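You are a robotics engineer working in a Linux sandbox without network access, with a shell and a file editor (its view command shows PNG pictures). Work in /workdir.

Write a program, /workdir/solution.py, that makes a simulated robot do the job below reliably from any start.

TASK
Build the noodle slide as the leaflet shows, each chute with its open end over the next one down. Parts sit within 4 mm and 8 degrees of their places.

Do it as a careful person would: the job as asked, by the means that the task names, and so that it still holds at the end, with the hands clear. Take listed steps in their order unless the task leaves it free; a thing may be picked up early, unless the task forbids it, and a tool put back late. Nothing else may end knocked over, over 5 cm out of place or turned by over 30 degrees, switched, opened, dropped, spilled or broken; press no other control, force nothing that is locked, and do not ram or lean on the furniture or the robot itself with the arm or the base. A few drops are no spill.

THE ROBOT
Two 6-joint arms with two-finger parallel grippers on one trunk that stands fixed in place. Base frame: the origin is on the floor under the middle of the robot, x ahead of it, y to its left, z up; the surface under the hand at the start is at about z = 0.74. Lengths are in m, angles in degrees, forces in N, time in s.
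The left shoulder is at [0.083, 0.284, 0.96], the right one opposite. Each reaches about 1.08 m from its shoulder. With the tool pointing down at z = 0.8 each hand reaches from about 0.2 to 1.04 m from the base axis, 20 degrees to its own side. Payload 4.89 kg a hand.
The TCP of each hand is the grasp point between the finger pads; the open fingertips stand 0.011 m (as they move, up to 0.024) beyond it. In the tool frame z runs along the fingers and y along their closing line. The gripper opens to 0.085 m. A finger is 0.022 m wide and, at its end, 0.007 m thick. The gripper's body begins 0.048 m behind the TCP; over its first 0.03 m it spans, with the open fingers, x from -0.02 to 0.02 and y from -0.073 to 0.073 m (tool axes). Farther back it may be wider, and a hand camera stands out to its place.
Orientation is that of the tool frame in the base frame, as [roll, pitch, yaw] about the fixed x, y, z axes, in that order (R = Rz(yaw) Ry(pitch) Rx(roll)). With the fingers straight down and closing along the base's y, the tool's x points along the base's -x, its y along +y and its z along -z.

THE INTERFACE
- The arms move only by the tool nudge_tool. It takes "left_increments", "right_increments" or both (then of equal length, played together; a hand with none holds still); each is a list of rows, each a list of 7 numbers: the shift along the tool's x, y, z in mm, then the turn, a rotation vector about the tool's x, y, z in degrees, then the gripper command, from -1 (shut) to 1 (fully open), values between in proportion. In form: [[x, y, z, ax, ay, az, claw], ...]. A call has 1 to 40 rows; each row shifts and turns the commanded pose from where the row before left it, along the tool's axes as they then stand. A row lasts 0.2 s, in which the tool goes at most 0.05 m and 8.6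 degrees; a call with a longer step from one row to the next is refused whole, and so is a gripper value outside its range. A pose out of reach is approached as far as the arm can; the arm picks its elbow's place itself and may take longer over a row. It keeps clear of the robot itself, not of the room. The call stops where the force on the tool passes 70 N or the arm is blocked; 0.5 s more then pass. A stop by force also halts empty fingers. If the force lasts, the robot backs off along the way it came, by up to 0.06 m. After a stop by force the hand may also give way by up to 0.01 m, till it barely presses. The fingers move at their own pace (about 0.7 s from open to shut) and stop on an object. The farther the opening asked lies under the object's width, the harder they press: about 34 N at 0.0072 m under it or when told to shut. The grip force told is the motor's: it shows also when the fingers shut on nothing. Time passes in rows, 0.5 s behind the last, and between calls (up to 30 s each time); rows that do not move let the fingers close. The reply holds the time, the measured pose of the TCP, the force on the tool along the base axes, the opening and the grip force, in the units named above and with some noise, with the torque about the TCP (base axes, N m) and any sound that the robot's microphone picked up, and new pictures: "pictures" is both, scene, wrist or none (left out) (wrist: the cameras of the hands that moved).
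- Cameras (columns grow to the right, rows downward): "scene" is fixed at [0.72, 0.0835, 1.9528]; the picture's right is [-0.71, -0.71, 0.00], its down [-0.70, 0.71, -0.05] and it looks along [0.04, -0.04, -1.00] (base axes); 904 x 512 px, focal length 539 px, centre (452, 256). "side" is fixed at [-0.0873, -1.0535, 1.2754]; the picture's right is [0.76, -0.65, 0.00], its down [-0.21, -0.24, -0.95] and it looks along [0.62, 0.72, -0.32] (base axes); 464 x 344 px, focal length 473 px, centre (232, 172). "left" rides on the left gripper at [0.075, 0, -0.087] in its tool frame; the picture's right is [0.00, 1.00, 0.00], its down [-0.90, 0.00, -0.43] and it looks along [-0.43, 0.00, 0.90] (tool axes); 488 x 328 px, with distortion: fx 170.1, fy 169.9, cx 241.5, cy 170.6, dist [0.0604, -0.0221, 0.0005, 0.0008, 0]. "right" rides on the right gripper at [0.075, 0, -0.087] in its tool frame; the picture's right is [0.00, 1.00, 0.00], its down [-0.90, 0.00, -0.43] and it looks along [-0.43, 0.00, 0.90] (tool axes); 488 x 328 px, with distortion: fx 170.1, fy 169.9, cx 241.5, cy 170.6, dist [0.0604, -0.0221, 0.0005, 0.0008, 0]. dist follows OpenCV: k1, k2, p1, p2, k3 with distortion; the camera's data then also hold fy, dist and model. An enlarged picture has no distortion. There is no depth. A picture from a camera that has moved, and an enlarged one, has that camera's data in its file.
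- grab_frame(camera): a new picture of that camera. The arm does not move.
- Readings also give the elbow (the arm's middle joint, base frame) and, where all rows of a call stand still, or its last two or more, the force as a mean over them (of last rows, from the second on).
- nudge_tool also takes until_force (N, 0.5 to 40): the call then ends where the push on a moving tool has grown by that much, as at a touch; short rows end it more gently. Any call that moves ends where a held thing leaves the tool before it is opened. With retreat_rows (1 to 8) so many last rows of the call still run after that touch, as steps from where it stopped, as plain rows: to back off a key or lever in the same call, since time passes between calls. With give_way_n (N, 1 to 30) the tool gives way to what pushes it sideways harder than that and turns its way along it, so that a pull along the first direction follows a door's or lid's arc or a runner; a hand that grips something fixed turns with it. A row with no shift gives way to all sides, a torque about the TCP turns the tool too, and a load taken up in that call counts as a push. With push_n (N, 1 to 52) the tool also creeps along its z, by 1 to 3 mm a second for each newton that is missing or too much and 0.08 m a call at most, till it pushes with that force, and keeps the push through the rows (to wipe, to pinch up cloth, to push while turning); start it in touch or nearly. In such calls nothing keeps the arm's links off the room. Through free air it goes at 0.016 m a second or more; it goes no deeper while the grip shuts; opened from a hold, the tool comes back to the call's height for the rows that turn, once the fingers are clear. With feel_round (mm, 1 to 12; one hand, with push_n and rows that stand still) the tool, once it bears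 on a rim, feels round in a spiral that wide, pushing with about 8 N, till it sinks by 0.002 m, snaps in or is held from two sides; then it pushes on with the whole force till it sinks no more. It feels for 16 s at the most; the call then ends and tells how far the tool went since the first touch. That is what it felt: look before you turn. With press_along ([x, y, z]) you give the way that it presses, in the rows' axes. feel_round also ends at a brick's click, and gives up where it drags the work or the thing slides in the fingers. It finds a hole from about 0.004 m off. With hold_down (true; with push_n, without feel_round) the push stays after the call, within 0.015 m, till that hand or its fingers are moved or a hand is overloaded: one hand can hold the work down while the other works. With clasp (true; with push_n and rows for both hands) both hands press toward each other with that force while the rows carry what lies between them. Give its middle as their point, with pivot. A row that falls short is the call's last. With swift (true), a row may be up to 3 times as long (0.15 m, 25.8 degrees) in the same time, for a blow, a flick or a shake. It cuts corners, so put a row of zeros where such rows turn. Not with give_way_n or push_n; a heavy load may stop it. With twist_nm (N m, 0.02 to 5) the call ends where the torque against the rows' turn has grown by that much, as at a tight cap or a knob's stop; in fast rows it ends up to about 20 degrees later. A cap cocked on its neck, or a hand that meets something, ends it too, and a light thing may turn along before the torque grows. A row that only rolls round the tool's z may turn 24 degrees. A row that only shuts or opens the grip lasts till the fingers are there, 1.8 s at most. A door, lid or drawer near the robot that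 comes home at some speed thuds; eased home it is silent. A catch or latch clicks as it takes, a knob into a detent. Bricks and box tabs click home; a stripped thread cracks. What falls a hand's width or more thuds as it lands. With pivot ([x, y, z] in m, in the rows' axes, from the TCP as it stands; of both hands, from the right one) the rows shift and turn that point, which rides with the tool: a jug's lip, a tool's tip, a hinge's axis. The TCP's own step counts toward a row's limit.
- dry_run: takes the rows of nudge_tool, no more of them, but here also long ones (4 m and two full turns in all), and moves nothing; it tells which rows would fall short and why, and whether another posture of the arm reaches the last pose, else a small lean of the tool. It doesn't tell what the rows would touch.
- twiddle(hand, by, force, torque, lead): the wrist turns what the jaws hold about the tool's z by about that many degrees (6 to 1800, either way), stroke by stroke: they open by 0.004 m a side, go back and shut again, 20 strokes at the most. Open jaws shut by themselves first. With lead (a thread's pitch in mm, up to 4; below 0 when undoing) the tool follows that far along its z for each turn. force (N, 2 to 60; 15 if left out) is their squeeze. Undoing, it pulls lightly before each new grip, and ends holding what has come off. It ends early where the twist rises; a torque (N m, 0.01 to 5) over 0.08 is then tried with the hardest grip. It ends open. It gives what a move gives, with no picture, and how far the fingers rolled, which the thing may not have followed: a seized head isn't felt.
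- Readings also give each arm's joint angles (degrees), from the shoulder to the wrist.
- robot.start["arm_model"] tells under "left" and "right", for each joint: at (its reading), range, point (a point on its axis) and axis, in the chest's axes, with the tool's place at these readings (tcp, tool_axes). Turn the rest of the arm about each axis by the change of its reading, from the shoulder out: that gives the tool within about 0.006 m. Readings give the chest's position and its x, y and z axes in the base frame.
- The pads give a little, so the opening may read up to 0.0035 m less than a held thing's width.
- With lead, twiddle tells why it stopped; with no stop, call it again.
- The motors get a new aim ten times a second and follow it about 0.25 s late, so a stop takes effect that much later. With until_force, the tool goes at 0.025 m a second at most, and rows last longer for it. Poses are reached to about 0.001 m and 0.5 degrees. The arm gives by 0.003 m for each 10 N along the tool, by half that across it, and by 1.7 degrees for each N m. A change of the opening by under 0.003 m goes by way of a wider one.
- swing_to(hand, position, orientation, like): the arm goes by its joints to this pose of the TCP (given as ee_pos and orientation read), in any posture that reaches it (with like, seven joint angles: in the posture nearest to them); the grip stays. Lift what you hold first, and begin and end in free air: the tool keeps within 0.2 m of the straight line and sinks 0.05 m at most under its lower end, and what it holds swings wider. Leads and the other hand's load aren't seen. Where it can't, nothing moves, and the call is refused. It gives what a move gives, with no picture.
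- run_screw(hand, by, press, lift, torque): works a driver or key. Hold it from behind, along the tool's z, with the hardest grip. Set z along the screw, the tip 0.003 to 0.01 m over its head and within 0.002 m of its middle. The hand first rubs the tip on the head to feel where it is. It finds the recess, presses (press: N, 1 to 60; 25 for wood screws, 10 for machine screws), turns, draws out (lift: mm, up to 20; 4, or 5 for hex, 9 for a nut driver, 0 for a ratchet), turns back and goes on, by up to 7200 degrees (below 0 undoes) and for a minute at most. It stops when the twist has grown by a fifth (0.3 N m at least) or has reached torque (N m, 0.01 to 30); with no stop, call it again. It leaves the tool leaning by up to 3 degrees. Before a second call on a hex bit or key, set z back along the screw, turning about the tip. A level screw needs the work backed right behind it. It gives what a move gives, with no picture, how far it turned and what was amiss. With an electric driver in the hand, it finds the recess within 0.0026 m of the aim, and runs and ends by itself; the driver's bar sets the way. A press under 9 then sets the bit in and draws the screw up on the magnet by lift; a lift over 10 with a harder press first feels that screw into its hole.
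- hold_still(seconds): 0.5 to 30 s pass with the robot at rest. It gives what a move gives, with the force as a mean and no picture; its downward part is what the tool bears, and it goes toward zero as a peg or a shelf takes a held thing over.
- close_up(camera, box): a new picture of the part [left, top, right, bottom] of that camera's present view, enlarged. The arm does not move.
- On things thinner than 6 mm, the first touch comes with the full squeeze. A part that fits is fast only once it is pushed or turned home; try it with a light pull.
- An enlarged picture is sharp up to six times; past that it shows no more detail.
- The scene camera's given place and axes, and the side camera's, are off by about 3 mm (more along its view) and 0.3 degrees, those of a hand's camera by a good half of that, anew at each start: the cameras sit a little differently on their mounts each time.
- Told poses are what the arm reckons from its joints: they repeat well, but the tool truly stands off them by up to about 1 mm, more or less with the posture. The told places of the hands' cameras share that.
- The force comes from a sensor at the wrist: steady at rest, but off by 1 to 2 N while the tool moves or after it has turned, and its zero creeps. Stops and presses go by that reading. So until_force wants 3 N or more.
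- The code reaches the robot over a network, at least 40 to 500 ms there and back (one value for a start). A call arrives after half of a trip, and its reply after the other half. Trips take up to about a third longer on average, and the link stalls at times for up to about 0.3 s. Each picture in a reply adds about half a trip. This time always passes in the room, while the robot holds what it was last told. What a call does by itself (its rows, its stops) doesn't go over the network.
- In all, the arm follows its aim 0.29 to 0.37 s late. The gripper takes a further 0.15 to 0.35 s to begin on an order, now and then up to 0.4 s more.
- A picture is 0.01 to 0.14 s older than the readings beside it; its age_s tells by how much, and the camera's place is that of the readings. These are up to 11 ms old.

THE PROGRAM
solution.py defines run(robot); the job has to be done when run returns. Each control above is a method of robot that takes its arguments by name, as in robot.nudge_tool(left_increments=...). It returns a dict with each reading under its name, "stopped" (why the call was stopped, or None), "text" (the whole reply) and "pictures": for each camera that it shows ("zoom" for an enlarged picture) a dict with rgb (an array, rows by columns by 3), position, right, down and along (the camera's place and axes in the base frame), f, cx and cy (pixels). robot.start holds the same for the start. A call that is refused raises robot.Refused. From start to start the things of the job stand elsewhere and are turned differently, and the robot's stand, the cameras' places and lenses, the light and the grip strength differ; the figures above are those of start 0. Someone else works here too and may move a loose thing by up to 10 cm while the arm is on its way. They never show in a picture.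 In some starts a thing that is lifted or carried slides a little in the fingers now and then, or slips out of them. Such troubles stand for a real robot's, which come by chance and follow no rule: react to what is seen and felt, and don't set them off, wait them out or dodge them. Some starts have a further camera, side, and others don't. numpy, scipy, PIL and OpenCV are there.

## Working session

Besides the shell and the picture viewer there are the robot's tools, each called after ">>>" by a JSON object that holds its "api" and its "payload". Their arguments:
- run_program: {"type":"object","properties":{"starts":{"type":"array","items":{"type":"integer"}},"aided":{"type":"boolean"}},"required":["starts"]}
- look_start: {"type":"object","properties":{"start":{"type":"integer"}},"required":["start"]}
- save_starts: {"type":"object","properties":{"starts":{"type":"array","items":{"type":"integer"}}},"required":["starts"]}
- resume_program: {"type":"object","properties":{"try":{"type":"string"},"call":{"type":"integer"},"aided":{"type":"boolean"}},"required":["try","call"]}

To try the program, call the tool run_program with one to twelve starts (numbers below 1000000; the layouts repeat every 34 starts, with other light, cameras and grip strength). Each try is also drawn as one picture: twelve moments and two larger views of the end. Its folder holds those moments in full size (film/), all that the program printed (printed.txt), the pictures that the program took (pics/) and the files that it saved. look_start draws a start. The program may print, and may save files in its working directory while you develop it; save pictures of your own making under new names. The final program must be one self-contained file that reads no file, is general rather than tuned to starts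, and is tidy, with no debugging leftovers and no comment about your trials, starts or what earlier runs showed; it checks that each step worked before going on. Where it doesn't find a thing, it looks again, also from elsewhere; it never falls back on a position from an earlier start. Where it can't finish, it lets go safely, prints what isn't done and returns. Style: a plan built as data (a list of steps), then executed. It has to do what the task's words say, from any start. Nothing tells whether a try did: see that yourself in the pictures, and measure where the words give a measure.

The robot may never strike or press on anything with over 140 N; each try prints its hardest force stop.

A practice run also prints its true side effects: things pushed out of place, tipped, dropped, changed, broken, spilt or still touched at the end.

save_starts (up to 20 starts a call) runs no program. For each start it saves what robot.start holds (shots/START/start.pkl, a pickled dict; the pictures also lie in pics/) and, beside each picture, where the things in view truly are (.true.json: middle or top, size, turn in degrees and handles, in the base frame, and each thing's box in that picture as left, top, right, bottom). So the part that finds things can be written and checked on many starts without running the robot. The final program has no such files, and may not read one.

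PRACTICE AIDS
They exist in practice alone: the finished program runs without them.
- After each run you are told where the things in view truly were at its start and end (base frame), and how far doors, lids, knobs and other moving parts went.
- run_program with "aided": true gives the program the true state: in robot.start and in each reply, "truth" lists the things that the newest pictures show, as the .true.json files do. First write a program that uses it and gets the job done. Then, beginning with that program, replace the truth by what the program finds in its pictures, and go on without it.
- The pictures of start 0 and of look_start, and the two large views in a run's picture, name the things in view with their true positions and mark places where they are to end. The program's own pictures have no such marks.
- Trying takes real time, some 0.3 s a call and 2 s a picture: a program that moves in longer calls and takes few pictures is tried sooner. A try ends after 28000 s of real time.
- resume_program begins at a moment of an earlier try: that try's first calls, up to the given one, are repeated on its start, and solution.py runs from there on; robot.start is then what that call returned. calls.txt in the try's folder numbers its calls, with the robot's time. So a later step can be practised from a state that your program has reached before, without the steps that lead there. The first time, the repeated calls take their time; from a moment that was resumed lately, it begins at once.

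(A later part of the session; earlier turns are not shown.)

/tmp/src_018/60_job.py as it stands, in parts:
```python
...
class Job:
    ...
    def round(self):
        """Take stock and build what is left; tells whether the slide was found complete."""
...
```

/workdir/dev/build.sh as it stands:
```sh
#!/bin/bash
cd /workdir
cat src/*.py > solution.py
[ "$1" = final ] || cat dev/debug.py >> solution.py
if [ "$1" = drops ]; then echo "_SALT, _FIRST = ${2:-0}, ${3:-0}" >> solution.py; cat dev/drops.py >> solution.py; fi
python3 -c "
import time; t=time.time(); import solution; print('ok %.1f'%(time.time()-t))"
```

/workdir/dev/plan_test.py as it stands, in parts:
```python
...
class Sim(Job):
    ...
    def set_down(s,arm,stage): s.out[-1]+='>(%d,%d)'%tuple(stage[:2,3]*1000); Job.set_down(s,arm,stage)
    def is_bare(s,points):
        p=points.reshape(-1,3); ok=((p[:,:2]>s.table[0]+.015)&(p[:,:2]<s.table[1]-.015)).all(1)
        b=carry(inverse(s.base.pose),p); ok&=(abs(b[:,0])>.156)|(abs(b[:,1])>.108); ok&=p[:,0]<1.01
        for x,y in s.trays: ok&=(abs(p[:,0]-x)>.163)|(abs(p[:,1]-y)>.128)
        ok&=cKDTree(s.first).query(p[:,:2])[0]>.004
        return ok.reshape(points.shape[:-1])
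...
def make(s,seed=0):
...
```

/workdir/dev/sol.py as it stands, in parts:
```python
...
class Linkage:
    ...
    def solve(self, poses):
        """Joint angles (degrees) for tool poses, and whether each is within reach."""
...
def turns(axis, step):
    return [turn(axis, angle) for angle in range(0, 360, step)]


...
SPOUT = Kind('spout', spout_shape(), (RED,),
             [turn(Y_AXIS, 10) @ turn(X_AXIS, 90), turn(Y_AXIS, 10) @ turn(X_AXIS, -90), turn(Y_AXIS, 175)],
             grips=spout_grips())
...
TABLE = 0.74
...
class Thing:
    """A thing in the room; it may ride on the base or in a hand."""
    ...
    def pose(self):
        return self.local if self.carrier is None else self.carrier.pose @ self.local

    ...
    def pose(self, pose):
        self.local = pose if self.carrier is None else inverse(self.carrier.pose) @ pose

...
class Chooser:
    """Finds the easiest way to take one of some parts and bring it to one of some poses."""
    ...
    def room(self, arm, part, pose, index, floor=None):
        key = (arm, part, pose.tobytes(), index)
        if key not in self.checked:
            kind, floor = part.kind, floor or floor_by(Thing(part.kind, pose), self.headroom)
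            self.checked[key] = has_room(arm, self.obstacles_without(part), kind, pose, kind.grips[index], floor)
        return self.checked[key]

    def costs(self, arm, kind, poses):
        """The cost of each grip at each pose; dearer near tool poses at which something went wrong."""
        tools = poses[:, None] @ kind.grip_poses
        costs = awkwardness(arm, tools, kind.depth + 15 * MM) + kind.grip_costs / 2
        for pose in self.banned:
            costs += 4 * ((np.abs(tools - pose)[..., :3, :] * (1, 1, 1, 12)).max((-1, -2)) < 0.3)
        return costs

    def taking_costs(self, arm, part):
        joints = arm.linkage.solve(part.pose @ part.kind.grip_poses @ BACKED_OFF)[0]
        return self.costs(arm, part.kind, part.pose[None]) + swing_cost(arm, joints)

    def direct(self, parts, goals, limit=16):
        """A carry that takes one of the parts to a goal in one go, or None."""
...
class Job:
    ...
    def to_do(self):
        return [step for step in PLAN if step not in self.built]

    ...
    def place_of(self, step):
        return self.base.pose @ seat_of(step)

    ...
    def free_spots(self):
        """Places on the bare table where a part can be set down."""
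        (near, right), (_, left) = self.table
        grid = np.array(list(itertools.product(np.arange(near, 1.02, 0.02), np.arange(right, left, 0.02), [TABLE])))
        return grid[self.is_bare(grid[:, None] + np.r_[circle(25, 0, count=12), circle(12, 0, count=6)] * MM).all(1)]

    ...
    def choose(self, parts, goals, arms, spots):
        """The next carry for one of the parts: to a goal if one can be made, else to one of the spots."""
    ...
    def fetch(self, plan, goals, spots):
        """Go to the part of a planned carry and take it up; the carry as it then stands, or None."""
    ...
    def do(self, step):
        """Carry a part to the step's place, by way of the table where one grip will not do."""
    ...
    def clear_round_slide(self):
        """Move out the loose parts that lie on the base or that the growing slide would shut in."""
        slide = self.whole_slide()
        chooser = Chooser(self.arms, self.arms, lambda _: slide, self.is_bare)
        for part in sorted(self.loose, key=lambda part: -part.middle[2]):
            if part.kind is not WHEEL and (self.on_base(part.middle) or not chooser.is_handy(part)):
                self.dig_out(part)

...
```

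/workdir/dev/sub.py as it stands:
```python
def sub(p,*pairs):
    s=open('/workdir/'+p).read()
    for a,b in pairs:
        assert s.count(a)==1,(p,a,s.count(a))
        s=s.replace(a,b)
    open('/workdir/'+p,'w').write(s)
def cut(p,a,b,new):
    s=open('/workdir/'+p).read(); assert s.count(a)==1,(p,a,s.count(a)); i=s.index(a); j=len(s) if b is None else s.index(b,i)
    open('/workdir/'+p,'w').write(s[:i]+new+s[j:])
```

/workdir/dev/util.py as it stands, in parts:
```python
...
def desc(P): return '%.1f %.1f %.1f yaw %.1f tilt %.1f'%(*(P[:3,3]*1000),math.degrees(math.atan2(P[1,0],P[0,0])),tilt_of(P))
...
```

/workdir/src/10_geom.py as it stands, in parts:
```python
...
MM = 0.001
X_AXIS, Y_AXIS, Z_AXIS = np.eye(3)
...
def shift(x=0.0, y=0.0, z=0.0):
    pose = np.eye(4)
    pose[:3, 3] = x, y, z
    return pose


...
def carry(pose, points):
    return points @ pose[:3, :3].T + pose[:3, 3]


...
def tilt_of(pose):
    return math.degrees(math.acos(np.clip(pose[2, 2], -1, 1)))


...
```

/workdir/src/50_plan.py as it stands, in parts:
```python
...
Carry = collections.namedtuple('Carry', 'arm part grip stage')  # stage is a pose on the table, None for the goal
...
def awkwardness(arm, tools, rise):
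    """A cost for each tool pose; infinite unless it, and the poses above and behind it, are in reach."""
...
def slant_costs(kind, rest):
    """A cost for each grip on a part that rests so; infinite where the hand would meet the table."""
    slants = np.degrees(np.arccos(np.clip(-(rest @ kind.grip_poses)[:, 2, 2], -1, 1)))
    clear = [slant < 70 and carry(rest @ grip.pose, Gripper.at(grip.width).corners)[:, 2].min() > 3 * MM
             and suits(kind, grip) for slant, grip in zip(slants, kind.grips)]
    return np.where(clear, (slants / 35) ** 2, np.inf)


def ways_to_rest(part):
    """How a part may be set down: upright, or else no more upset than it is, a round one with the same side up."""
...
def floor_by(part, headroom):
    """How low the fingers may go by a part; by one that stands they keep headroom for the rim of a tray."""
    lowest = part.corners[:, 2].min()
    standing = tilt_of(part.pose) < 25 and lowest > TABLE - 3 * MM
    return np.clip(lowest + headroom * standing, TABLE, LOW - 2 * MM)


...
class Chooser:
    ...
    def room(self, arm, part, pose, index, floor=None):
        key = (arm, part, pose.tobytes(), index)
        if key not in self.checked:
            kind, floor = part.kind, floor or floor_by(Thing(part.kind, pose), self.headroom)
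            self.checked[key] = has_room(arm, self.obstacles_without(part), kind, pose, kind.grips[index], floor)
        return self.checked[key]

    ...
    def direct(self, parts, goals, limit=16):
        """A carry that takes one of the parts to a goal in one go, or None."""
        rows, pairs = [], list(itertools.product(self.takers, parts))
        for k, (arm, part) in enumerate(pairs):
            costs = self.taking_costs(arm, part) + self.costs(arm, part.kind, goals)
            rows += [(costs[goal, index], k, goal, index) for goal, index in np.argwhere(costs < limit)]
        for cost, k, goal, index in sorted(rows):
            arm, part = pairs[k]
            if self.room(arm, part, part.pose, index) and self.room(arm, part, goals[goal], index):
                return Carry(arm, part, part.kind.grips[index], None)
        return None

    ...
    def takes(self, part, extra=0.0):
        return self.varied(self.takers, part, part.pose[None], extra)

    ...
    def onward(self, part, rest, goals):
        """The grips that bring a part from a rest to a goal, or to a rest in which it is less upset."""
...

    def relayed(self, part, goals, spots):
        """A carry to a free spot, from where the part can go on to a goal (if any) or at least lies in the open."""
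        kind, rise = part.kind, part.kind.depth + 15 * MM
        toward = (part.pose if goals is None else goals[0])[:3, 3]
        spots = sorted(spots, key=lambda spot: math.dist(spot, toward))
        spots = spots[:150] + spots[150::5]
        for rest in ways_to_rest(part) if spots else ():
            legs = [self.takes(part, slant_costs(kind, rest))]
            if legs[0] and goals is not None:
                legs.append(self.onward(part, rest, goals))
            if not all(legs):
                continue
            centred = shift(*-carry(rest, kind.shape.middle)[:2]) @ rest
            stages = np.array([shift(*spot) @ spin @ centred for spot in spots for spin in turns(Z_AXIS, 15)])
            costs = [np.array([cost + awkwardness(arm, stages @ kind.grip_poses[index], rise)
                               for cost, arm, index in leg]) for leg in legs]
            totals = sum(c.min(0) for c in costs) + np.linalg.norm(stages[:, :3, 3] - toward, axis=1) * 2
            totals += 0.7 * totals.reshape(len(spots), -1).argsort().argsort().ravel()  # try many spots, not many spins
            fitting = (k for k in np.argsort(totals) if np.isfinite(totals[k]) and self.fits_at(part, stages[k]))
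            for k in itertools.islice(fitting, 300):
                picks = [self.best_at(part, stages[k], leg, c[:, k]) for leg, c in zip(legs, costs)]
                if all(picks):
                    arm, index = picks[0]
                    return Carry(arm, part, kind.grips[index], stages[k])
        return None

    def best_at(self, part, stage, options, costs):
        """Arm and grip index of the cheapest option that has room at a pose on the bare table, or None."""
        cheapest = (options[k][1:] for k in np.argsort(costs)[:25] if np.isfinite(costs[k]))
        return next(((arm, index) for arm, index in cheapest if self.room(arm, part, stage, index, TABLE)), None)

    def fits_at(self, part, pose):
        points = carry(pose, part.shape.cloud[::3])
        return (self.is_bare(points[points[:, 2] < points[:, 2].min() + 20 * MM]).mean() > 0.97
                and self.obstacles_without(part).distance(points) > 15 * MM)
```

```bash
cd /workdir && cat > dev/t.py <<'E'
from plan_test import *
for s in (6,15):
    job=make(s)
    job.clear_round_slide()
    for step in job.to_do()[:-1]: job.do(step)
    step=job.to_do()[0]; part=[p for p in job.loose if p.kind is SPOUT][0]
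    goals=job.place_of(step)@step.kind.twins
    print(s,desc(part.pose),desc(goals[0]))
    ch=Chooser(job.arms,job.arms,job.obstacles_without,job.is_bare)
    for arm in job.arms:
        c=ch.costs(arm,SPOUT,goals)[0]
        for i in np.argsort(c)[:400]:
            if np.isfinite(c[i]) and ch.room(arm,part,goals[0],i):
                g=SPOUT.grips[i]; T=goals[0]@g.pose
                print('  ',arm.side,i,round(c[i],1),g.cost,round(g.width*1000),'slant',round(180-tilt_of(T)),arm.linkage.solve(T)[0].round(), 'take',ch.taking_costs(arm,part)[0,i].round(1))
E
cd dev && python3 t.py 2>&1 | head -80
```

```text
6 828.3 -571.9 740.0 yaw 25.0 tilt 0.0 958.7 77.7 934.0 yaw -91.0 tilt 0.0
   left 150 1.7 0 30 slant 45 [  2.  60.  39. 117.  48. -64.] take inf
   left 151 1.9 0.4 30 slant 45 [  2.  60.  39. 117.  48. -64.] take inf
   left 417 2.2 1 30 slant 45 [  2.  60.  39. 117.  48. 116.] take inf
   left 152 2.2 1 30 slant 45 [  2.  61.  39. 118.  48. -64.] take inf
   left 418 2.4 1.4 30 slant 45 [  2.  60.  39. 117.  48. 116.] take inf
   left 419 2.7 2 30 slant 45 [  2.  61.  39. 118.  48. 116.] take inf
   left 93 2.9 0 30 slant 45 [  2.  66.  26. 101.  46. -76.] take inf
   left 153 2.9 0 30 slant 60 [ -0.  61.  48. 135.  34. -59.] take inf
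   left 96 2.9 0 30 slant 60 [ -1.  65.  37. 114.  31. -76.] take inf
   left 94 3.1 0.4 30 slant 45 [  2.  66.  26. 101.  46. -76.] take inf
   left 154 3.1 0.4 30 slant 60 [ -1.  60.  48. 135.  34. -59.] take inf
   left 97 3.1 0.4 30 slant 60 [ -1.  64.  37. 113.  31. -76.] take inf
   left 95 3.2 1 30 slant 45 [  2.  66.  27. 102.  46. -76.] take inf
   left 360 3.4 1 30 slant 45 [  2.  66.  26. 101.  46. 104.] take inf
   left 414 3.4 1 30 slant 60 [ -0.  61.  48. 135.  34. 121.] take inf
   left 98 3.4 1 30 slant 60 [ -1.  65.  37. 114.  31. -76.] take inf
   left 155 3.4 1 30 slant 60 [ -0.  61.  48. 135.  34. -59.] take inf
   left 357 3.4 1 30 slant 60 [ -1.  65.  37. 114.  31. 104.] take inf
   left 361 3.6 1.4 30 slant 45 [  2.  66.  26. 101.  46. 104.] take inf
   left 415 3.6 1.4 30 slant 60 [ -1.  60.  48. 135.  34. 121.] take inf
   left 358 3.6 1.4 30 slant 60 [ -1.  64.  37. 113.  31. 104.] take inf
   left 362 3.7 2 30 slant 45 [  2.  66.  27. 102.  46. 104.] take inf
   left 1385 3.8 6 14 slant 30 [ 14.  57.  41. 129.  88.  98.] take inf
   left 1384 3.8 6 14 slant 30 [ 14.  57.  41. 129.  88. -82.] take inf
   left 416 3.9 2 30 slant 60 [ -0.  61.  48. 135.  34. 121.] take inf
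   left 359 3.9 2 30 slant 60 [ -1.  65.  37. 114.  31. 104.] take inf
   left 1383 4.2 6 14 slant 31 [ 19.  62.  31. 120. 105. -78.] take inf
   left 1386 4.2 6 14 slant 31 [ 19.  62.  31. 120. 105. 102.] take inf
   left 149 4.4 1 30 slant 30 [  6.  66.  20.  99.  63. -64.] take inf
   left 422 4.9 2 30 slant 30 [  6.  66.  20.  99.  63. 116.] take inf
   right 1382 4.1 6 14 slant 37 [ 17.  62.  36. 133.  79. 109.] take inf
   right 1387 4.1 6 14 slant 37 [ 17.  62.  36. 133.  79. -71.] take inf
   right 1386 7.1 6 14 slant 31 [ 21.  68.  19. 118.  95. -68.] take inf
   right 1383 7.1 6 14 slant 31 [ 21.  68.  19. 118.  95. 112.] take inf
15 812.4 -531.1 744.0 yaw 26.0 tilt 0.0 968.7 -20.3 934.0 yaw -91.0 tilt 0.0
   left 153 3.0 0 30 slant 60 [  6.  69.  33. 136.  37. -49.] take inf
   left 154 3.2 0.4 30 slant 60 [  6.  69.  33. 136.  37. -50.] take inf
   left 155 3.5 1 30 slant 60 [  6.  69.  33. 137.  37. -49.] take inf
   left 414 3.5 1 30 slant 60 [  6.  69.  33. 136.  37. 131.] take inf
   left 415 3.7 1.4 30 slant 60 [  6.  69.  33. 136.  37. 130.] take inf
   left 416 4.0 2 30 slant 60 [  6.  69.  33. 137.  37. 131.] take inf
   left 151 5.0 0.4 30 slant 45 [  9.  71.  19. 113.  50. -56.] take inf
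   left 152 5.0 1 30 slant 45 [  9.  71.  19. 114.  50. -56.] take inf
   left 150 5.0 0 30 slant 45 [  9.  71.  18. 113.  50. -56.] take inf
   left 418 5.5 1.4 30 slant 45 [  9.  71.  19. 113.  50. 124.] take inf
   left 419 5.5 2 30 slant 45 [  9.  71.  19. 114.  50. 124.] take inf
   left 417 5.5 1 30 slant 45 [  9.  71.  18. 113.  50. 124.] take inf
   left 97 5.9 0.4 30 slant 60 [  5.  74.  19. 115.  33. -65.] take inf
   left 96 5.9 0 30 slant 60 [  6.  75.  18. 115.  33. -64.] take inf
   left 98 6.1 1 30 slant 60 [  6.  75.  19. 116.  33. -64.] take inf
   left 358 6.4 1.4 30 slant 60 [  5.  74.  19. 115.  33. 115.] take inf
   left 357 6.4 1 30 slant 60 [  6.  75.  18. 115.  33. 116.] take inf
   left 359 6.6 2 30 slant 60 [  6.  75.  19. 116.  33. 116.] take inf
   right 1386 3.8 6 14 slant 31 [ 14.  59.  39. 128.  92. -73.] take inf
   right 1383 3.8 6 14 slant 31 [ 14.  59.  39. 128.  92. 107.] take inf
   right 1382 4.1 6 14 slant 37 [ 10.  56.  47. 137.  75. 103.] take inf
   right 1387 4.1 6 14 slant 37 [ 10.  56.  47. 137.  75. -77.] take inf
   right 1385 6.3 6 14 slant 30 [ 19.  67.  22. 113. 108. -68.] take 4.6
   right 1384 6.3 6 14 slant 30 [ 19.  67.  22. 113. 108. 112.] take 3.9
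   right 1376 6.7 6 14 slant 27 [  9.  66.  21. 106.  71. 102.] take inf
   right 1381 6.7 6 14 slant 27 [  9.  66.  21. 106.  71. -78.] take inf
```

```bash
cd /workdir && cat > dev/t.py <<'E'
from plan_test import *
for s in (6,15):
    job=make(s)
    job.clear_round_slide()
    for step in job.to_do()[:-1]: job.do(step)
    step=job.to_do()[0]; part=[p for p in job.loose if p.kind is SPOUT][0]
    goals=job.place_of(step)@step.kind.twins
    for it in range(3):
        spots=job.free_spots()
        plan=job.choose([part],goals,job.arms,spots)
        print(s,'plan',plan.arm.side,SPOUT.grips.index(plan.grip),plan.stage is not None and desc(plan.stage))
        if plan.stage is None: break
        plan=job.fetch(plan,goals,spots); job.set_down(plan.arm,plan.stage)
        print('   now',desc(part.pose))
        for h in (.01,0):
            ch=Chooser(job.arms,job.arms,job.obstacles_without,job.is_bare,headroom=h)
            d=ch.direct([part],goals); print('   direct',h,d and (d.arm.side,SPOUT.grips.index(d.grip)))
E
cd dev && python3 t.py 2>&1 | head -80; grep -n "class Thing" -A32 ../src/*.py | cut -d- -f3-
```

```text
6 plan right 369 736.5 81.5 740.0 yaw -135.0 tilt 0.0
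   now 736.5 81.5 740.0 yaw -135.0 tilt 0.0
   direct 0.01 None
   direct 0 ('left', 1385)
6 plan left 27 736.5 61.5 740.0 yaw -135.0 tilt 0.0
   now 736.5 81.5 740.0 yaw -135.0 tilt 0.0
   direct 0.01 None
   direct 0 ('left', 1384)
6 plan left 27 736.5 61.5 740.0 yaw -135.0 tilt 0.0
   now 736.5 81.5 740.0 yaw -135.0 tilt 0.0
   direct 0.01 None
   direct 0 ('left', 1384)
15 plan right 369 745.7 -55.8 740.0 yaw -165.0 tilt 0.0
   now 745.7 -55.8 740.0 yaw -165.0 tilt 0.0
   direct 0.01 None
   direct 0 ('right', 1386)
15 plan right 198 854.2 -604.3 740.0 yaw -105.0 tilt 0.0
   now 854.2 -604.3 740.0 yaw -105.0 tilt 0.0
   direct 0.01 None
   direct 0 ('right', 1386)
15 plan right 198 745.7 -55.8 740.0 yaw -165.0 tilt 0.0
   now 745.7 -55.8 740.0 yaw -165.0 tilt 0.0
   direct 0.01 None
   direct 0 ('right', 1386)
../src/40_arm.py:8:class Thing:
    """A thing in the room; it may ride on the base or in a hand."""

    def __init__(self, kind, pose):
        self.kind, self.shape, self.local, self.carrier = kind, kind.shape, pose, None
        self.inspected = False

    @property
    def pose(self):
        return self.local if self.carrier is None else self.carrier.pose @ self.local

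    @pose.setter
    def pose(self, pose):
        self.local = pose if self.carrier is None else inverse(self.carrier.pose) @ pose

    @property
    def middle(self):
        return carry(self.pose, self.shape.middle)

    @property
    def corners(self):
        return carry(self.pose, self.shape.corners)

    def ride_on(self, carrier):
        pose, self.carrier = self.pose, carrier
        self.pose = pose


class Arm:
    """One arm with its gripper and camera."""

    def __init__(self, robot, side):
        self.robot, self.side = robot, side
```

```bash
cd /workdir && cp -r src /tmp/src_019b && cat > dev/e.py <<'E'
from sub import *
P='../src/50_plan.py'
sub(P,
("""        if key not in self.checked:
            kind, floor = part.kind, floor or floor_by(Thing(part.kind, pose), self.headroom)
""","""        if key not in self.checked:
            kind, headroom = part.kind, 0 if self.is_bare(pose[None, :3, 3])[0] else self.headroom
            floor = floor or floor_by(Thing(kind, pose), headroom)
"""),
("for cost, k, goal, index in sorted(rows):","for _, k, goal, index in sorted(rows):"))
cut(P,"    def relayed(self","    def fits_at",'''    def relayed(self, part, goals, spots):
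        """A carry to a free spot, from where the part can go on to a goal (if any) or at least lies in the open."""
        toward = (part.pose if goals is None else goals[0])[:3, 3]
        spots = sorted(spots, key=lambda spot: math.dist(spot, toward))
        spots = spots[:150] + spots[150::5]
        for rest in ways_to_rest(part) if spots else ():
            legs = [self.takes(part, slant_costs(part.kind, rest))]
            if legs[0] and goals is not None:
                legs.append(self.onward(part, rest, goals))
            if all(legs) and (ways := list(itertools.islice(self.stagings(part, rest, spots, legs, toward), 25))):
                return min(ways, key=lambda way: way[0])[1]
        return None

    def stagings(self, part, rest, spots, legs, toward):
        """Costs and carries to poses on the spots at which a grip of each leg has room, the promising ones first."""
        kind, rise = part.kind, part.kind.depth + 15 * MM
        centred = shift(*-carry(rest, kind.shape.middle)[:2]) @ rest
        stages = np.array([shift(*spot) @ spin @ centred for spot in spots for spin in turns(Z_AXIS, 15)])
        costs = [np.array([cost + awkwardness(arm, stages @ kind.grip_poses[index], rise) for cost, arm, index in leg])
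                 for leg in legs]
        detours = 2 * np.linalg.norm(stages[:, :3, 3] - toward, axis=1)
        hopes = sum(c.min(0) for c in costs) + detours
        hopes += 0.7 * hopes.reshape(len(spots), -1).argsort().argsort().ravel()  # try many spots, not many spins
        fitting = (k for k in np.argsort(hopes) if np.isfinite(hopes[k]) and self.fits_at(part, stages[k]))
        for k in itertools.islice(fitting, 300):
            picks = [self.best_at(part, stages[k], leg, c[:, k]) for leg, c in zip(legs, costs)]
            if all(picks):
                _, arm, index = picks[0]
                yield detours[k] + sum(pick[0] for pick in picks), Carry(arm, part, kind.grips[index], stages[k])

    def best_at(self, part, stage, options, costs):
        """Cost, arm and grip index of the cheapest option that has room at a pose on the bare table, or None."""
        cheapest = ((costs[k], *options[k][1:]) for k in np.argsort(costs)[:25] if np.isfinite(costs[k]))
        return next((pick for pick in cheapest if self.room(pick[1], part, stage, pick[2], TABLE)), None)

''')
E
cd dev && python3 e.py && cd .. && dev/build.sh && sed -n '/def relayed/,$p' src/50_plan.py | tail -12 && (python3 dev/plan_test.py 6 0 2 4 8 10 12 14 16 18 > /tmp/a.txt 2>&1 & python3 dev/plan_test.py 15 1 3 5 7 9 11 13 17 19 > /tmp/b.txt 2>&1; wait; cat /tmp/a.txt /tmp/b.txt)
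```

```text
Traceback (most recent call last):
  File "/workdir/dev/e.py", line 3, in <module>
    sub(P,
    ~~~^^^
  File "/workdir/dev/sub.py", line 2, in sub
    s=open('/workdir/'+p).read()
      ~~~~^^^^^^^^^^^^^^^
FileNotFoundError: [Errno 2] No such file or directory: '/workdir/../src/50_plan.py'
```

```bash
cd /workdir && cat dev/sub.py && sed -i "s#'../src/50_plan.py'#'src/50_plan.py'#" dev/e.py && cd dev && python3 e.py && cd .. && dev/build.sh && sed -n '/def best_at/,$p' src/50_plan.py | tail -12 && (python3 dev/plan_test.py 6 0 2 4 8 10 12 14 16 18 > /tmp/a.txt 2>&1 & python3 dev/plan_test.py 15 1 3 5 7 9 11 13 17 19 > /tmp/b.txt 2>&1; wait; cat /tmp/a.txt /tmp/b.txt)
```

```text
def sub(p,*pairs):
    s=open('/workdir/'+p).read()
    for a,b in pairs:
        assert s.count(a)==1,(p,a,s.count(a))
        s=s.replace(a,b)
    open('/workdir/'+p,'w').write(s)
def cut(p,a,b,new):
    s=open('/workdir/'+p).read(); assert s.count(a)==1,(p,a,s.count(a)); i=s.index(a); j=len(s) if b is None else s.index(b,i)
    open('/workdir/'+p,'w').write(s[:i]+new+s[j:])
ok 0.7
    def best_at(self, part, stage, options, costs):
        """Cost, arm and grip index of the cheapest option that has room at a pose on the bare table, or None."""
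        cheapest = ((costs[k], *options[k][1:]) for k in np.argsort(costs)[:25] if np.isfinite(costs[k]))
        return next((pick for pick in cheapest if self.room(pick[1], part, stage, pick[2], TABLE)), None)

    def fits_at(self, part, pose):
        points = carry(pose, part.shape.cloud[::3])
        return (self.is_bare(points[points[:, 2] < points[:, 2].min() + 20 * MM]).mean() > 0.97
                and self.obstacles_without(part).distance(points) > 15 * MM)
6 ok 54s | ch:r33/w40/c2 sp:r0>(736,101)
0 ok 58s | ch:r33/w40/c2 sp:l0>(756,111)
2 ok 66s | ch:r16>(691,-20) sp:r0>(690,178)
4 ok 48s |
8 ok 55s ch:r27/w6/c8>(949,-581) |
10 ok 54s |
12 ok 47s | sp:l0>(709,-1)
14 ok 50s | ch:r23/w5/c8 sp:r30>(706,186)
16 ok 52s ch:r45/w4/c6>(971,-515) |
18 ok 57s lo:l30>(845,430) |
15 ok 61s | sh:l30>(750,-159) sp:r0>(745,-55) sp:r30/w14/c6
1 ok 58s |
3 ok 60s lo:l15>(980,515) ch:r45/w4/c6>(944,-424) | ch:r16/w4/c6 ch:l30/w40/c2 sp:r0>(695,179)
5 ok 52s | ch:r19/w40/c5 sp:r0>(700,181)
7 ok 63s lo:l15>(920,485) | sp:r0>(684,120)
9 ok 61s | ch:r30>(696,-145) sp:r0>(689,-1)
11 ok 44s | ch:r30/w4/c7
13 ok 46s |
17 ok 65s | ch:r30>(648,71)
19 ok 43s |
```

>>> {"api": "run_program", "payload": {"starts": [117,108,116,107,109,111,114,102], "aided": true}}

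```text
start 117: the program ran to its end; ended at 955 s after 519 calls; force stops 0; side effects: none; picture: runs/020_start117/film.png
truly, at the start (base frame, m): noodle slide base middle [0.886, -0.152, 0.765], turned -91.0 degrees; short post middle [1.006, 0.121, 0.768], turned 61.0 degrees; chute middle [0.71, -0.272, 0.761], turned 81.0 degrees; long post middle [0.932, 0.144, 0.786], turned 10.0 degrees; chute middle [0.777, -0.393, 0.765], turned -164.0 degrees; long post middle [0.796, 0.196, 0.786], turned -8.0 degrees; short post middle [0.676, -0.04, 0.764], turned 130.0 degrees; chute middle [0.947, -0.654, 0.761], turned -174.0 degrees; long post middle [0.705, -0.166, 0.782], turned 39.0 degrees; long post middle [0.927, 0.253, 0.786], turned 96.0 degrees; chute middle [0.973, -0.4, 0.765], turned -128.0 degrees; long post middle [0.737, -0.01, 0.782], turned 19.0 degrees; long post middle [0.724, -0.107, 0.782], turned -128.0 degrees; short post middle [1.069, 0.227, 0.764], turned 65.0 degrees; spout middle [0.826, -0.524, 0.763], turned 26.0 degrees; water wheel middle [0.955, -0.54, 0.769], turned -90.0 degrees
truly, at the end (base frame, m): noodle slide base middle [0.886, -0.152, 0.765], turned -91.0 degrees; short post middle [0.969, -0.022, 0.922], turned 85.0 degrees; chute middle [0.919, -0.277, 0.847], turned 179.0 degrees; long post middle [0.966, -0.114, 0.868], turned -3.0 degrees; chute middle [0.852, -0.233, 0.811], turned 89.0 degrees; long post middle [0.915, -0.277, 0.796], turned -2.0 degrees; short post middle [0.852, -0.228, 0.778], turned 89.0 degrees; chute middle [0.966, -0.109, 0.919], turned -91.0 degrees; long post middle [0.969, -0.021, 0.796], turned -2.0 degrees; long post middle [0.969, -0.022, 0.868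], turned 88.0 degrees; chute middle [0.964, -0.213, 0.883], turned -91.0 degrees; long post middle [0.967, -0.114, 0.796], turned -1.0 degrees; long post middle [0.964, -0.218, 0.796], turned -91.0 degrees; short post middle [0.965, -0.218, 0.85], turned 89.0 degrees; spout middle [0.968, -0.038, 0.953], turned -94.0 degrees; water wheel middle [0.853, -0.139, 0.782], turned -92.0 degrees
Setback: the chute is not between the fingers
 519   953 END cpu 68 built 16

start 108: the program ran to its end; ended at 849 s after 461 calls; force stops 0; side effects: none; picture: runs/020_start108/film.png
truly, at the start (base frame, m): noodle slide base middle [0.876, -0.053, 0.765], turned -91.0 degrees; short post middle [0.692, 0.298, 0.768], turned -55.0 degrees; chute middle [0.697, -0.316, 0.765], turned -90.0 degrees; long post middle [0.619, 0.216, 0.782], turned -79.0 degrees; chute middle [0.776, -0.316, 0.765], turned -90.0 degrees; long post middle [0.776, 0.377, 0.786], turned -123.0 degrees; short post middle [0.898, 0.329, 0.768], turned 177.0 degrees; chute middle [0.855, -0.316, 0.765], turned -90.0 degrees; long post middle [0.644, 0.0, 0.782], turned -76.0 degrees; long post middle [0.626, 0.312, 0.782], turned -136.0 degrees; chute middle [0.934, -0.316, 0.765], turned -90.0 degrees; long post middle [0.759, 0.467, 0.782], turned 65.0 degrees; long post middle [0.696, 0.465, 0.782], turned 92.0 degrees; short post middle [0.945, 0.327, 0.768], turned 135.0 degrees; spout middle [0.843, -0.565, 0.759], turned 25.0 degrees; water wheel middle [0.905, -0.44, 0.769], turned -90.0 degrees
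truly, at the end (base frame, m): noodle slide base middle [0.876, -0.053, 0.765], turned -91.0 degrees; short post middle [0.954, -0.12, 0.85], turned -91.0 degrees; chute middle [0.956, -0.01, 0.919], turned -91.0 degrees; long post middle [0.957, -0.015, 0.796], turned -91.0 degrees; chute middle [0.954, -0.116, 0.883], turned -91.0 degrees; long post middle [0.959, 0.078, 0.868], turned 176.0 degrees; short post middle [0.843, -0.129, 0.778], turned 179.0 degrees; chute middle [0.843, -0.134, 0.811], turned 89.0 degrees; long post middle [0.959, 0.078, 0.796], turned -1.0 degrees; long post middle [0.955, -0.12, 0.796], turned 179.0 degrees; chute middle [0.909, -0.178, 0.847], turned 179.0 degrees; long post middle [0.957, -0.014, 0.868], turned -91.0 degrees; long post middle [0.905, -0.178, 0.796], turned 89.0 degrees; short post middle [0.959, 0.077, 0.922], turned 178.0 degrees; spout middle [0.958, 0.061, 0.953], turned -92.0 degrees; water wheel middle [0.846, -0.04, 0.782], turned -92.0 degrees
Setback: the spout met something on its way down
 461   848 END cpu 59 built 16

start 116: the program ran to its end; ended at 887 s after 457 calls; force stops 0; side effects: none; picture: runs/020_start116/film.png
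truly, at the start (base frame, m): noodle slide base middle [0.853, 0.058, 0.765], turned -92.0 degrees; short post middle [1.034, 0.435, 0.764], turned 32.0 degrees; chute middle [0.692, -0.171, 0.765], turned -144.0 degrees; long post middle [0.914, 0.451, 0.786], turned 107.0 degrees; chute middle [0.786, -0.209, 0.765], turned -102.0 degrees; long post middle [0.817, 0.51, 0.782], turned -140.0 degrees; short post middle [0.653, 0.07, 0.764], turned 81.0 degrees; chute middle [0.781, -0.43, 0.761], turned 169.0 degrees; long post middle [0.676, -0.016, 0.782], turned 166.0 degrees; long post middle [0.756, 0.561, 0.782], turned 116.0 degrees; chute middle [0.941, -0.242, 0.765], turned -102.0 degrees; long post middle [0.75, 0.417, 0.786], turned 139.0 degrees; long post middle [0.639, 0.175, 0.782], turned 120.0 degrees; short post middle [0.627, 0.403, 0.764], turned -85.0 degrees; spout middle [1.037, -0.363, 0.759], turned -122.0 degrees; water wheel middle [0.886, -0.357, 0.769], turned -102.0 degrees
truly, at the end (base frame, m): noodle slide base middle [0.853, 0.058, 0.765], turned -92.0 degrees; short post middle [0.931, -0.009, 0.85], turned -2.0 degrees; chute middle [0.82, -0.022, 0.811], turned 88.0 degrees; long post middle [0.935, 0.096, 0.796], turned 179.0 degrees; chute middle [0.932, -0.005, 0.883], turned -92.0 degrees; long post middle [0.937, 0.187, 0.868], turned 177.0 degrees; short post middle [0.819, -0.018, 0.778], turned 88.0 degrees; chute middle [0.886, -0.068, 0.847], turned 178.0 degrees; long post middle [0.937, 0.187, 0.796], turned 178.0 degrees; long post middle [0.935, 0.096, 0.868], turned -2.0 degrees; chute middle [0.935, 0.101, 0.919], turned -91.0 degrees; long post middle [0.882, -0.068, 0.796], turned 89.0 degrees; long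 post middle [0.931, -0.009, 0.796], turned 87.0 degrees; short post middle [0.937, 0.187, 0.922], turned 178.0 degrees; spout middle [0.937, 0.171, 0.953], turned -92.0 degrees; water wheel middle [0.822, 0.07, 0.782], turned -92.0 degrees
 457   884 END cpu 51 built 16

start 107: the program ran to its end; ended at 855 s after 465 calls; force stops 0; side effects: none; picture: runs/020_start107/film.png
truly, at the start (base frame, m): noodle slide base middle [0.85, 0.05, 0.765], turned -88.0 degrees; short post middle [0.647, 0.205, 0.764], turned 35.0 degrees; chute middle [0.697, -0.216, 0.765], turned -90.0 degrees; long post middle [0.815, 0.373, 0.786], turned 13.0 degrees; chute middle [0.776, -0.216, 0.765], turned -90.0 degrees; long post middle [0.621, 0.37, 0.782], turned -101.0 degrees; short post middle [0.669, 0.047, 0.764], turned 113.0 degrees; chute middle [0.992, -0.32, 0.762], turned -91.0 degrees; long post middle [0.724, 0.396, 0.786], turned 112.0 degrees; long post middle [0.914, 0.295, 0.786], turned -146.0 degrees; chute middle [1.03, -0.221, 0.762], turned 176.0 degrees; long post middle [0.685, 0.567, 0.782], turned 154.0 degrees; long post middle [0.697, 0.317, 0.786], turned 3.0 degrees; short post middle [0.996, 0.298, 0.764], turned -173.0 degrees; spout middle [0.799, -0.363, 0.763], turned -99.0 degrees; water wheel middle [0.905, -0.34, 0.769], turned -90.0 degrees
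truly, at the end (base frame, m): noodle slide base middle [0.85, 0.05, 0.765], turned -88.0 degrees; short post middle [0.931, -0.013, 0.85], turned 1.0 degrees; chute middle [0.82, -0.033, 0.811], turned 91.0 degrees; long post middle [0.932, -0.013, 0.796], turned 1.0 degrees; chute middle [0.89, -0.074, 0.847], turned -178.0 degrees; long post middle [0.927, 0.184, 0.868], turned -88.0 degrees; short post middle [0.82, -0.028, 0.778], turned 91.0 degrees; chute middle [0.931, -0.008, 0.883], turned -89.0 degrees; long post middle [0.929, 0.092, 0.868], turned 1.0 degrees; long post middle [0.929, 0.092, 0.796], turned -178.0 degrees; chute middle [0.929, 0.097, 0.919], turned -89.0 degrees; long post middle [0.886, -0.074, 0.796], turned -178.0 degrees; long post middle [0.927, 0.184, 0.796], turned 92.0 degrees; short post middle [0.927, 0.184, 0.922], turned -178.0 degrees; spout middle [0.928, 0.168, 0.953], turned -88.0 degrees; water wheel middle [0.817, 0.06, 0.782], turned -88.0 degrees
 465   854 END cpu 55 built 16

start 109: the program ran to its end; ended at 1116 s after 488 calls; force stops 0; side effects: none; picture: runs/020_start109/film.png
truly, at the start (base frame, m): noodle slide base middle [0.83, 0.002, 0.765], turned -88.0 degrees; short post middle [0.994, 0.505, 0.764], turned -44.0 degrees; chute middle [0.697, -0.266, 0.765], turned -90.0 degrees; long post middle [0.784, 0.336, 0.786], turned -85.0 degrees; chute middle [0.776, -0.266, 0.765], turned -90.0 degrees; long post middle [0.65, 0.143, 0.782], turned -35.0 degrees; short post middle [0.664, -0.036, 0.764], turned -127.0 degrees; chute middle [0.855, -0.266, 0.765], turned -90.0 degrees; long post middle [0.624, 0.203, 0.782], turned -92.0 degrees; long post middle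 [0.886, 0.233, 0.786], turned -56.0 degrees; chute middle [0.934, -0.266, 0.765], turned -90.0 degrees; long post middle [0.873, 0.424, 0.786], turned -64.0 degrees; long post middle [0.978, 0.121, 0.782], turned -99.0 degrees; short post middle [0.611, 0.357, 0.764], turned -49.0 degrees; spout middle [0.723, -0.473, 0.759], turned 5.0 degrees; water wheel middle [0.905, -0.39, 0.769], turned -90.0 degrees
truly, at the end (base frame, m): noodle slide base middle [0.83, 0.002, 0.765], turned -88.0 degrees; short post middle [0.905, 0.137, 0.922], turned -88.0 degrees; chute middle [0.801, -0.08, 0.811], turned 92.0 degrees; long post middle [0.866, -0.122, 0.796], turned -88.0 degrees; chute middle [0.87, -0.121, 0.847], turned -178.0 degrees; long post middle [0.905, 0.137, 0.796], turned 2.0 degrees; short post middle [0.801, -0.076, 0.778], turned -88.0 degrees; chute middle [0.908, 0.049, 0.919], turned -88.0 degrees; long post middle [0.912, -0.06, 0.796], turned -88.0 degrees; long post middle [0.908, 0.045, 0.796], turned 2.0 degrees; chute middle [0.913, -0.057, 0.883], turned -88.0 degrees; long post middle [0.905, 0.137, 0.868], turned -87.0 degrees; long post middle [0.908, 0.045, 0.868], turned -88.0 degrees; short post middle [0.912, -0.061, 0.85], turned -88.0 degrees; spout middle [0.906, 0.121, 0.953], turned -88.0 degrees; water wheel middle [0.797, 0.012, 0.782], turned -88.0 degrees
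 488  1112 END cpu 60 built 16

start 111: the program ran to its end; ended at 998 s after 473 calls; force stops 0; side effects: none; picture: runs/020_start111/film.png
truly, at the start (base frame, m): noodle slide base middle [0.852, -0.099, 0.765], turned -92.0 degrees; short post middle [0.876, 0.112, 0.768], turned -144.0 degrees; chute middle [0.697, -0.366, 0.765], turned -90.0 degrees; long post middle [1.028, 0.199, 0.782], turned 58.0 degrees; chute middle [0.776, -0.366, 0.765], turned -90.0 degrees; long post middle [0.626, 0.276, 0.782], turned -103.0 degrees; short post middle [0.696, -0.054, 0.764], turned -97.0 degrees; chute middle [0.855, -0.366, 0.765], turned -90.0 degrees; long post middle [0.687, 0.037, 0.782], turned -80.0 degrees; long post middle [0.852, 0.322, 0.786], turned -157.0 degrees; chute middle [1.083, -0.361, 0.761], turned 15.0 degrees; long post middle [0.947, 0.123, 0.786], turned -120.0 degrees; long post middle [0.628, -0.024, 0.782], turned -123.0 degrees; short post middle [0.797, 0.196, 0.768], turned -163.0 degrees; spout middle [0.759, -0.608, 0.759], turned 38.0 degrees; water wheel middle [0.905, -0.49, 0.769], turned -90.0 degrees
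truly, at the end (base frame, m): noodle slide base middle [0.861, -0.099, 0.765], turned -92.0 degrees; short post middle [0.946, 0.03, 0.922], turned 179.0 degrees; chute middle [0.938, -0.163, 0.883], turned -93.0 degrees; long post middle [0.942, -0.063, 0.868], turned 88.0 degrees; chute middle [0.893, -0.225, 0.847], turned 178.0 degrees; long post middle [0.938, -0.168, 0.796], turned 177.0 degrees; short post middle [0.826, -0.175, 0.778], turned -92.0 degrees; chute middle [0.826, -0.18, 0.811], turned 88.0 degrees; long post middle [0.946, 0.029, 0.796], turned -1.0 degrees; long post middle [0.946, 0.03, 0.868], turned 179.0 degrees; chute middle [0.942, -0.058, 0.919], turned -92.0 degrees; long post middle [0.888, -0.225, 0.796], turned 178.0 degrees; long post middle [0.942, -0.062, 0.796], turned 177.0 degrees; short post middle [0.938, -0.167, 0.85], turned 177.0 degrees; spout middle [0.945, 0.014, 0.953], turned -92.0 degrees; water wheel middle [0.83, -0.086, 0.782], turned -93.0 degrees
 473   994 END cpu 60 built 16

start 114: the program ran to its end; ended at 897 s after 481 calls; force stops 0; side effects: none; picture: runs/020_start114/film.png
truly, at the start (base frame, m): noodle slide base middle [0.858, -0.052, 0.765], turned -90.0 degrees; short post middle [0.883, 0.272, 0.768], turned 85.0 degrees; chute middle [0.695, -0.308, 0.765], turned -89.0 degrees; long post middle [0.889, 0.163, 0.786], turned 75.0 degrees; chute middle [0.818, -0.333, 0.765], turned -4.0 degrees; long post middle [0.716, 0.066, 0.782], turned -53.0 degrees; short post middle [0.757, 0.377, 0.768], turned 37.0 degrees; chute middle [0.945, -0.518, 0.761], turned -179.0 degrees; long post middle [0.767, 0.162, 0.786], turned -121.0 degrees; long post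 middle [0.755, 0.32, 0.786], turned 165.0 degrees; chute middle [0.932, -0.304, 0.765], turned -89.0 degrees; long post middle [1.065, 0.2, 0.782], turned 147.0 degrees; long post middle [0.642, 0.101, 0.782], turned -148.0 degrees; short post middle [0.72, 0.461, 0.764], turned -41.0 degrees; spout middle [0.679, -0.168, 0.759], turned 135.0 degrees; water wheel middle [0.905, -0.428, 0.769], turned -89.0 degrees
truly, at the end (base frame, m): noodle slide base middle [0.858, -0.052, 0.765], turned -90.0 degrees; short post middle [0.939, 0.08, 0.922], turned 89.0 degrees; chute middle [0.938, -0.007, 0.919], turned -90.0 degrees; long post middle [0.938, -0.012, 0.796], turned 90.0 degrees; chute middle [0.825, -0.132, 0.811], turned 90.0 degrees; long post middle [0.939, 0.08, 0.796], turned 1.0 degrees; short post middle [0.937, -0.117, 0.85], turned -90.0 degrees; chute middle [0.938, -0.112, 0.883], turned -90.0 degrees; long post middle [0.889, -0.177, 0.796], turned 180.0 degrees; long post middle [0.939, 0.08, 0.868], turned 180.0 degrees; chute middle [0.893, -0.177, 0.847], turned 180.0 degrees; long post middle [0.938, -0.012, 0.868], turned 90.0 degrees; long post middle [0.938, -0.117, 0.796], turned 180.0 degrees; short post middle [0.825, -0.128, 0.778], turned -90.0 degrees; spout middle [0.938, 0.064, 0.953], turned -91.0 degrees; water wheel middle [0.825, -0.039, 0.782], turned -90.0 degrees
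 481   894 END cpu 56 built 16

start 102: the program ran to its end; ended at 890 s after 459 calls; force stops 0; side effects: none; picture: runs/020_start102/film.png
truly, at the start (base frame, m): noodle slide base middle [0.879, -0.062, 0.765], turned -89.0 degrees; short post middle [0.687, 0.016, 0.764], turned -65.0 degrees; chute middle [0.677, -0.461, 0.765], turned 167.0 degrees; long post middle [0.737, 0.246, 0.786], turned -176.0 degrees; chute middle [0.776, -0.316, 0.765], turned -90.0 degrees; long post middle [0.8, 0.475, 0.782], turned -157.0 degrees; short post middle [0.985, 0.468, 0.764], turned -38.0 degrees; chute middle [0.855, -0.316, 0.765], turned -90.0 degrees; long post middle [0.714, 0.176, 0.786], turned -77.0 degrees; long post middle [1.026, 0.231, 0.782], turned 83.0 degrees; chute middle [0.934, -0.316, 0.765], turned -90.0 degrees; long post middle [0.882, 0.189, 0.786], turned -74.0 degrees; long post middle [0.673, 0.105, 0.782], turned 154.0 degrees; short post middle [0.748, 0.362, 0.768], turned 77.0 degrees; spout middle [0.67, -0.05, 0.759], turned 94.0 degrees; water wheel middle [0.905, -0.44, 0.769], turned -90.0 degrees
truly, at the end (base frame, m): noodle slide base middle [0.879, -0.062, 0.765], turned -89.0 degrees; short post middle [0.847, -0.139, 0.778], turned -89.0 degrees; chute middle [0.847, -0.143, 0.811], turned 91.0 degrees; long post middle [0.912, -0.186, 0.796], turned -179.0 degrees; chute middle [0.958, -0.016, 0.919], turned -89.0 degrees; long post middle [0.958, 0.071, 0.868], turned -179.0 degrees; short post middle [0.958, 0.071, 0.922], turned -89.0 degrees; chute middle [0.96, -0.121, 0.883], turned -89.0 degrees; long post middle [0.958, 0.071, 0.796], turned 1.0 degrees; long post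 middle [0.959, -0.021, 0.796], turned 91.0 degrees; chute middle [0.917, -0.187, 0.847], turned -179.0 degrees; long post middle [0.958, -0.021, 0.868], turned -88.0 degrees; long post middle [0.96, -0.126, 0.796], turned 91.0 degrees; short post middle [0.96, -0.126, 0.85], turned 91.0 degrees; spout middle [0.959, 0.054, 0.953], turned -88.0 degrees; water wheel middle [0.846, -0.051, 0.782], turned -89.0 degrees
 459   888 END cpu 58 built 16
```

```bash
cd /workdir && cat dev/brief.sh && grep -n -B14 -A22 "Setback" runs/020_start108/log.txt | cut -c1-190
```

```text
#!/bin/bash
# brief log from the first DROP on
sed -n '/DROP/,$p' runs/$1_start$2/log.txt | grep -v "  seat\|  lower short -\?[01]\.\|  took\|^.\{11\}audit" | sed -e 's/base ([^)]*) leaflet ([^)]*) //' -e 's/\(BUILT[^[]*\).*/\1/' -e 's/ loose \[[^]]*\]//' | cut -c1-${3:-190}
```

```bash
cd /workdir && grep -n -B14 -A10 "Setback" runs/020_start117/log.txt | cut -c1-190; echo ......; tail -42 runs/020_start117/log.txt | cut -c1-190
```

```text
......
 392   737   choose 0.0s ('right', 'chute', '(970.3 -404.2 742.8 y-127.8 t0.2)', 'w40 c0.4 slant 17', False)
 394   742   inspect 1 [0.75, 0.75] (969.1 -404.0 744.4 y-127.7 t0.1) ERR [-1.2 -0.6 -0.3] y0.3 t0.1/0
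 394   742   choose 0.0s ('right', 'chute', '(969.1 -404.0 744.4 y-127.7 t0.1)', 'w40 c0.4 slant 17', False)
 402   757   took w40.2 [-0.0 0.0 0.4 | -0.0 0.3 -0.3]
 405   762   seat [0.63, 0.63, 0.72] base (884.8 -152.0 740.1 y-91.2 t0.0) [65.0 80.6 122.0 | -0.0 0.0 -0.2]
 406   762   hold [0.7, 0.71] False w40.2 [0.0 -0.3 0.6 | 0.1 0.3 -0.4] loose [0.0 -0.2 0.6 | 0.4 0.3 -0.4] ERR [-0.5 -0.6  0.5] y-0.3 t0.4/0
 411   772   lower short 0.2 off [-0.0 0.3 0.2 | 0.0 0.1 0.0] F [0.7, -0.8, 3.1]
 415   778 BUILT 7 chute third peg [0.67] [-0.3 -0.1 -0.2 | 0.1 0.2 -0.1] ERR [-0.1 -1.2 -0.5] y-0.2 t0.0/0
 415   778   choose 0.0s ('right', 'chute', '(1034.7 -630.2 742.7 y-172.6 t0.0)', 'w40 c0.4 slant 31', False)
 417   783   inspect 1 [0.83, 0.83] (1034.6 -631.7 740.5 y-172.7 t0.0) ERR [-1.2 -1.1 -0.1] y0.3 t0.0/0
 417   783   choose 0.0s ('right', 'chute', '(1034.6 -631.7 740.5 y-172.7 t0.0)', 'w40 c0.4 slant 31', False)
 425   797   took w40.2 [0.2 0.0 0.4 | -0.4 0.1 0.3]
 428   804   seat [0.51, 0.53, 0.8] base (884.9 -152.2 739.7 y-91.1 t0.0) [-39.1 80.3 158.0 | -0.0 0.0 -0.4]
 429   804   hold [0.73, 0.74] False w40.2 [0.1 -0.1 1.4 | 0.2 0.1 -0.1] loose [0.0 0.1 1.8 | 1.5 -0.1 -0.7] ERR [-1.  -1.1 -0.4] y-0.4 t0.9/0
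 434   814   lower short 0.1 off [0.2 0.2 0.1 | 0.1 -0.1 -0.1] F [0.6, -0.2, 2.7]
 438   820 BUILT 8 chute second peg [0.79] [0.7 -0.6 0.5 | -0.4 0.2 -0.3] ERR [ 0.1 -0.3 -0.9] y-0.1 t0.0/0
 438   820   choose 0.8s ('right', 'spout', '(812.3 -533.0 741.7 y25.9 t0.1)', 'w30 c0.0 slant 0', '(751.3 -5.0 740.0 y180.0 t0.0)')
 441   831   inspect 1 [0.57, 0.58] (811.0 -532.3 743.2 y25.7 t0.1) ERR [-0.4 -1.2 -0.9] y-0.3 t0.1/0
 441   831   choose 0.8s ('right', 'spout', '(811.0 -532.3 743.2 y25.7 t0.1)', 'w30 c0.0 slant 0', '(751.3 -5.0 740.0 y180.0 t0.0)')
 449   846   took w29.6 [-1.6 0.0 0.1 | -0.2 -0.2 -0.2]
 451   855   hold [0.68, 0.72] False w29.6 [0.3 -0.6 0.2 | 0.3 -2.0 0.7] loose [0.3 -0.6 0.2 | 0.3 -2.0 0.7] ERR [-0.3 -0.1 -1. ] y-0.6 t2.0/0
 455   862   lower short 0.5 off [-0.3 -0.1 0.5 | 0.1 0.0 -0.1] F [-0.7, 0.1, 1.9]
 458   868   set down (751.3 -5.0 740.0 y180.0 t0.0)
 458   868   choose 0.0s ('right', 'spout', '(751.3 -5.0 740.0 y180.0 t0.0)', 'w14 c6.0 slant 31', False)
 460   871   inspect 1 [0.66, 0.66] (751.0 -4.2 740.3 y179.4 t0.2) ERR [-0.2 -0.1  0.3] y-0.6 t0.2/0
 460   871   choose 0.0s ('right', 'spout', '(751.0 -4.2 740.3 y179.4 t0.2)', 'w14 c6.0 slant 31', False)
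 468   884   took w13.3 [0.3 0.0 0.2 | 0.0 0.4 -0.1]
 471   891   seat [0.6, 0.62, 0.77] base (884.8 -152.8 739.9 y-91.3 t0.0) [-132.5 81.3 194.0 | -0.0 0.0 0.3]
 472   891   hold [0.61, 0.67] 0.71 w13.3 [-1.2 -0.2 6.1 | 3.5 -4.8 -2.9] loose [-1.2 -0.2 6.1 | 3.5 -4.8 -2.9] ERR [ 1.1  3.6 -2.8] y4.5 t4.9/1
 477   900   lower short 10.1 off [-1.1 0.5 10.1 | 0.3 0.2 -0.1] F [0.0, -0.5, 0.8]
 481   904   seat [0.63, 0.63, 0.74] base (884.9 -152.5 739.8 y-91.4 t0.0) [-132.6 80.6 194.0 | -0.0 0.0 0.2]
 482   904   hold [0.71, 0.66] False w13.3 [-1.1 -0.2 6.0 | 3.6 -5.0 -2.7] loose [-0.9 -0.1 5.8 | 4.0 -5.0 -2.8] ERR [ 1.2  2.5 -2.9] y3.9 t0.2/3
 487   914   lower short 10.5 off [-0.5 0.7 10.5 | 0.4 0.3 0.0] F [-0.1, -0.2, 1.1]
 491   917   seat [0.62, 0.62, 0.72] base (885.2 -152.3 739.9 y-91.4 t0.0) [-132.5 80.7 194.0 | -0.0 0.0 0.2]
 492   917   hold [0.69, 0.7] False w13.3 [-1.0 -0.2 6.1 | 3.7 -5.1 -2.7] loose [-1.2 -0.0 6.4 | 4.2 -5.4 -2.8] ERR [ 2.1  2.9 -3.3] y4.4 t0.2/3
 497   926   lower short 10.5 off [-0.8 0.4 10.5 | 0.3 -0.0 0.1] F [0.2, -0.4, 1.7]
 501   933   lower short 10.3 off [-0.5 0.1 10.3 | 0.1 0.4 0.2] F [-0.2, -0.3, 1.2]
 505   940   lower short -0.7 off [-0.4 -0.3 -0.7 | -0.1 -0.2 0.2] F [-0.1, 0.6, 0.5]
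 509   946 BUILT 9 spout first peg [0.69] [-0.1 0.2 -0.8 | -0.7 -0.7 -3.3] ERR [ 0.4 -0.5 -0.1] y2.6 t0.0/0
 519   953 audit [0.69, 0.85, 0.87, 0.76, 0.8, 0.69, 0.75] 16
 519   953 survey 2s base (885.2 -152.2 739.9 y-91.2 t0.0) leaflet (1075.8 -148.8 743.3 y2.6 t1.4) missing [] built 16 odd []
 519   953 END cpu 68 built 16
```

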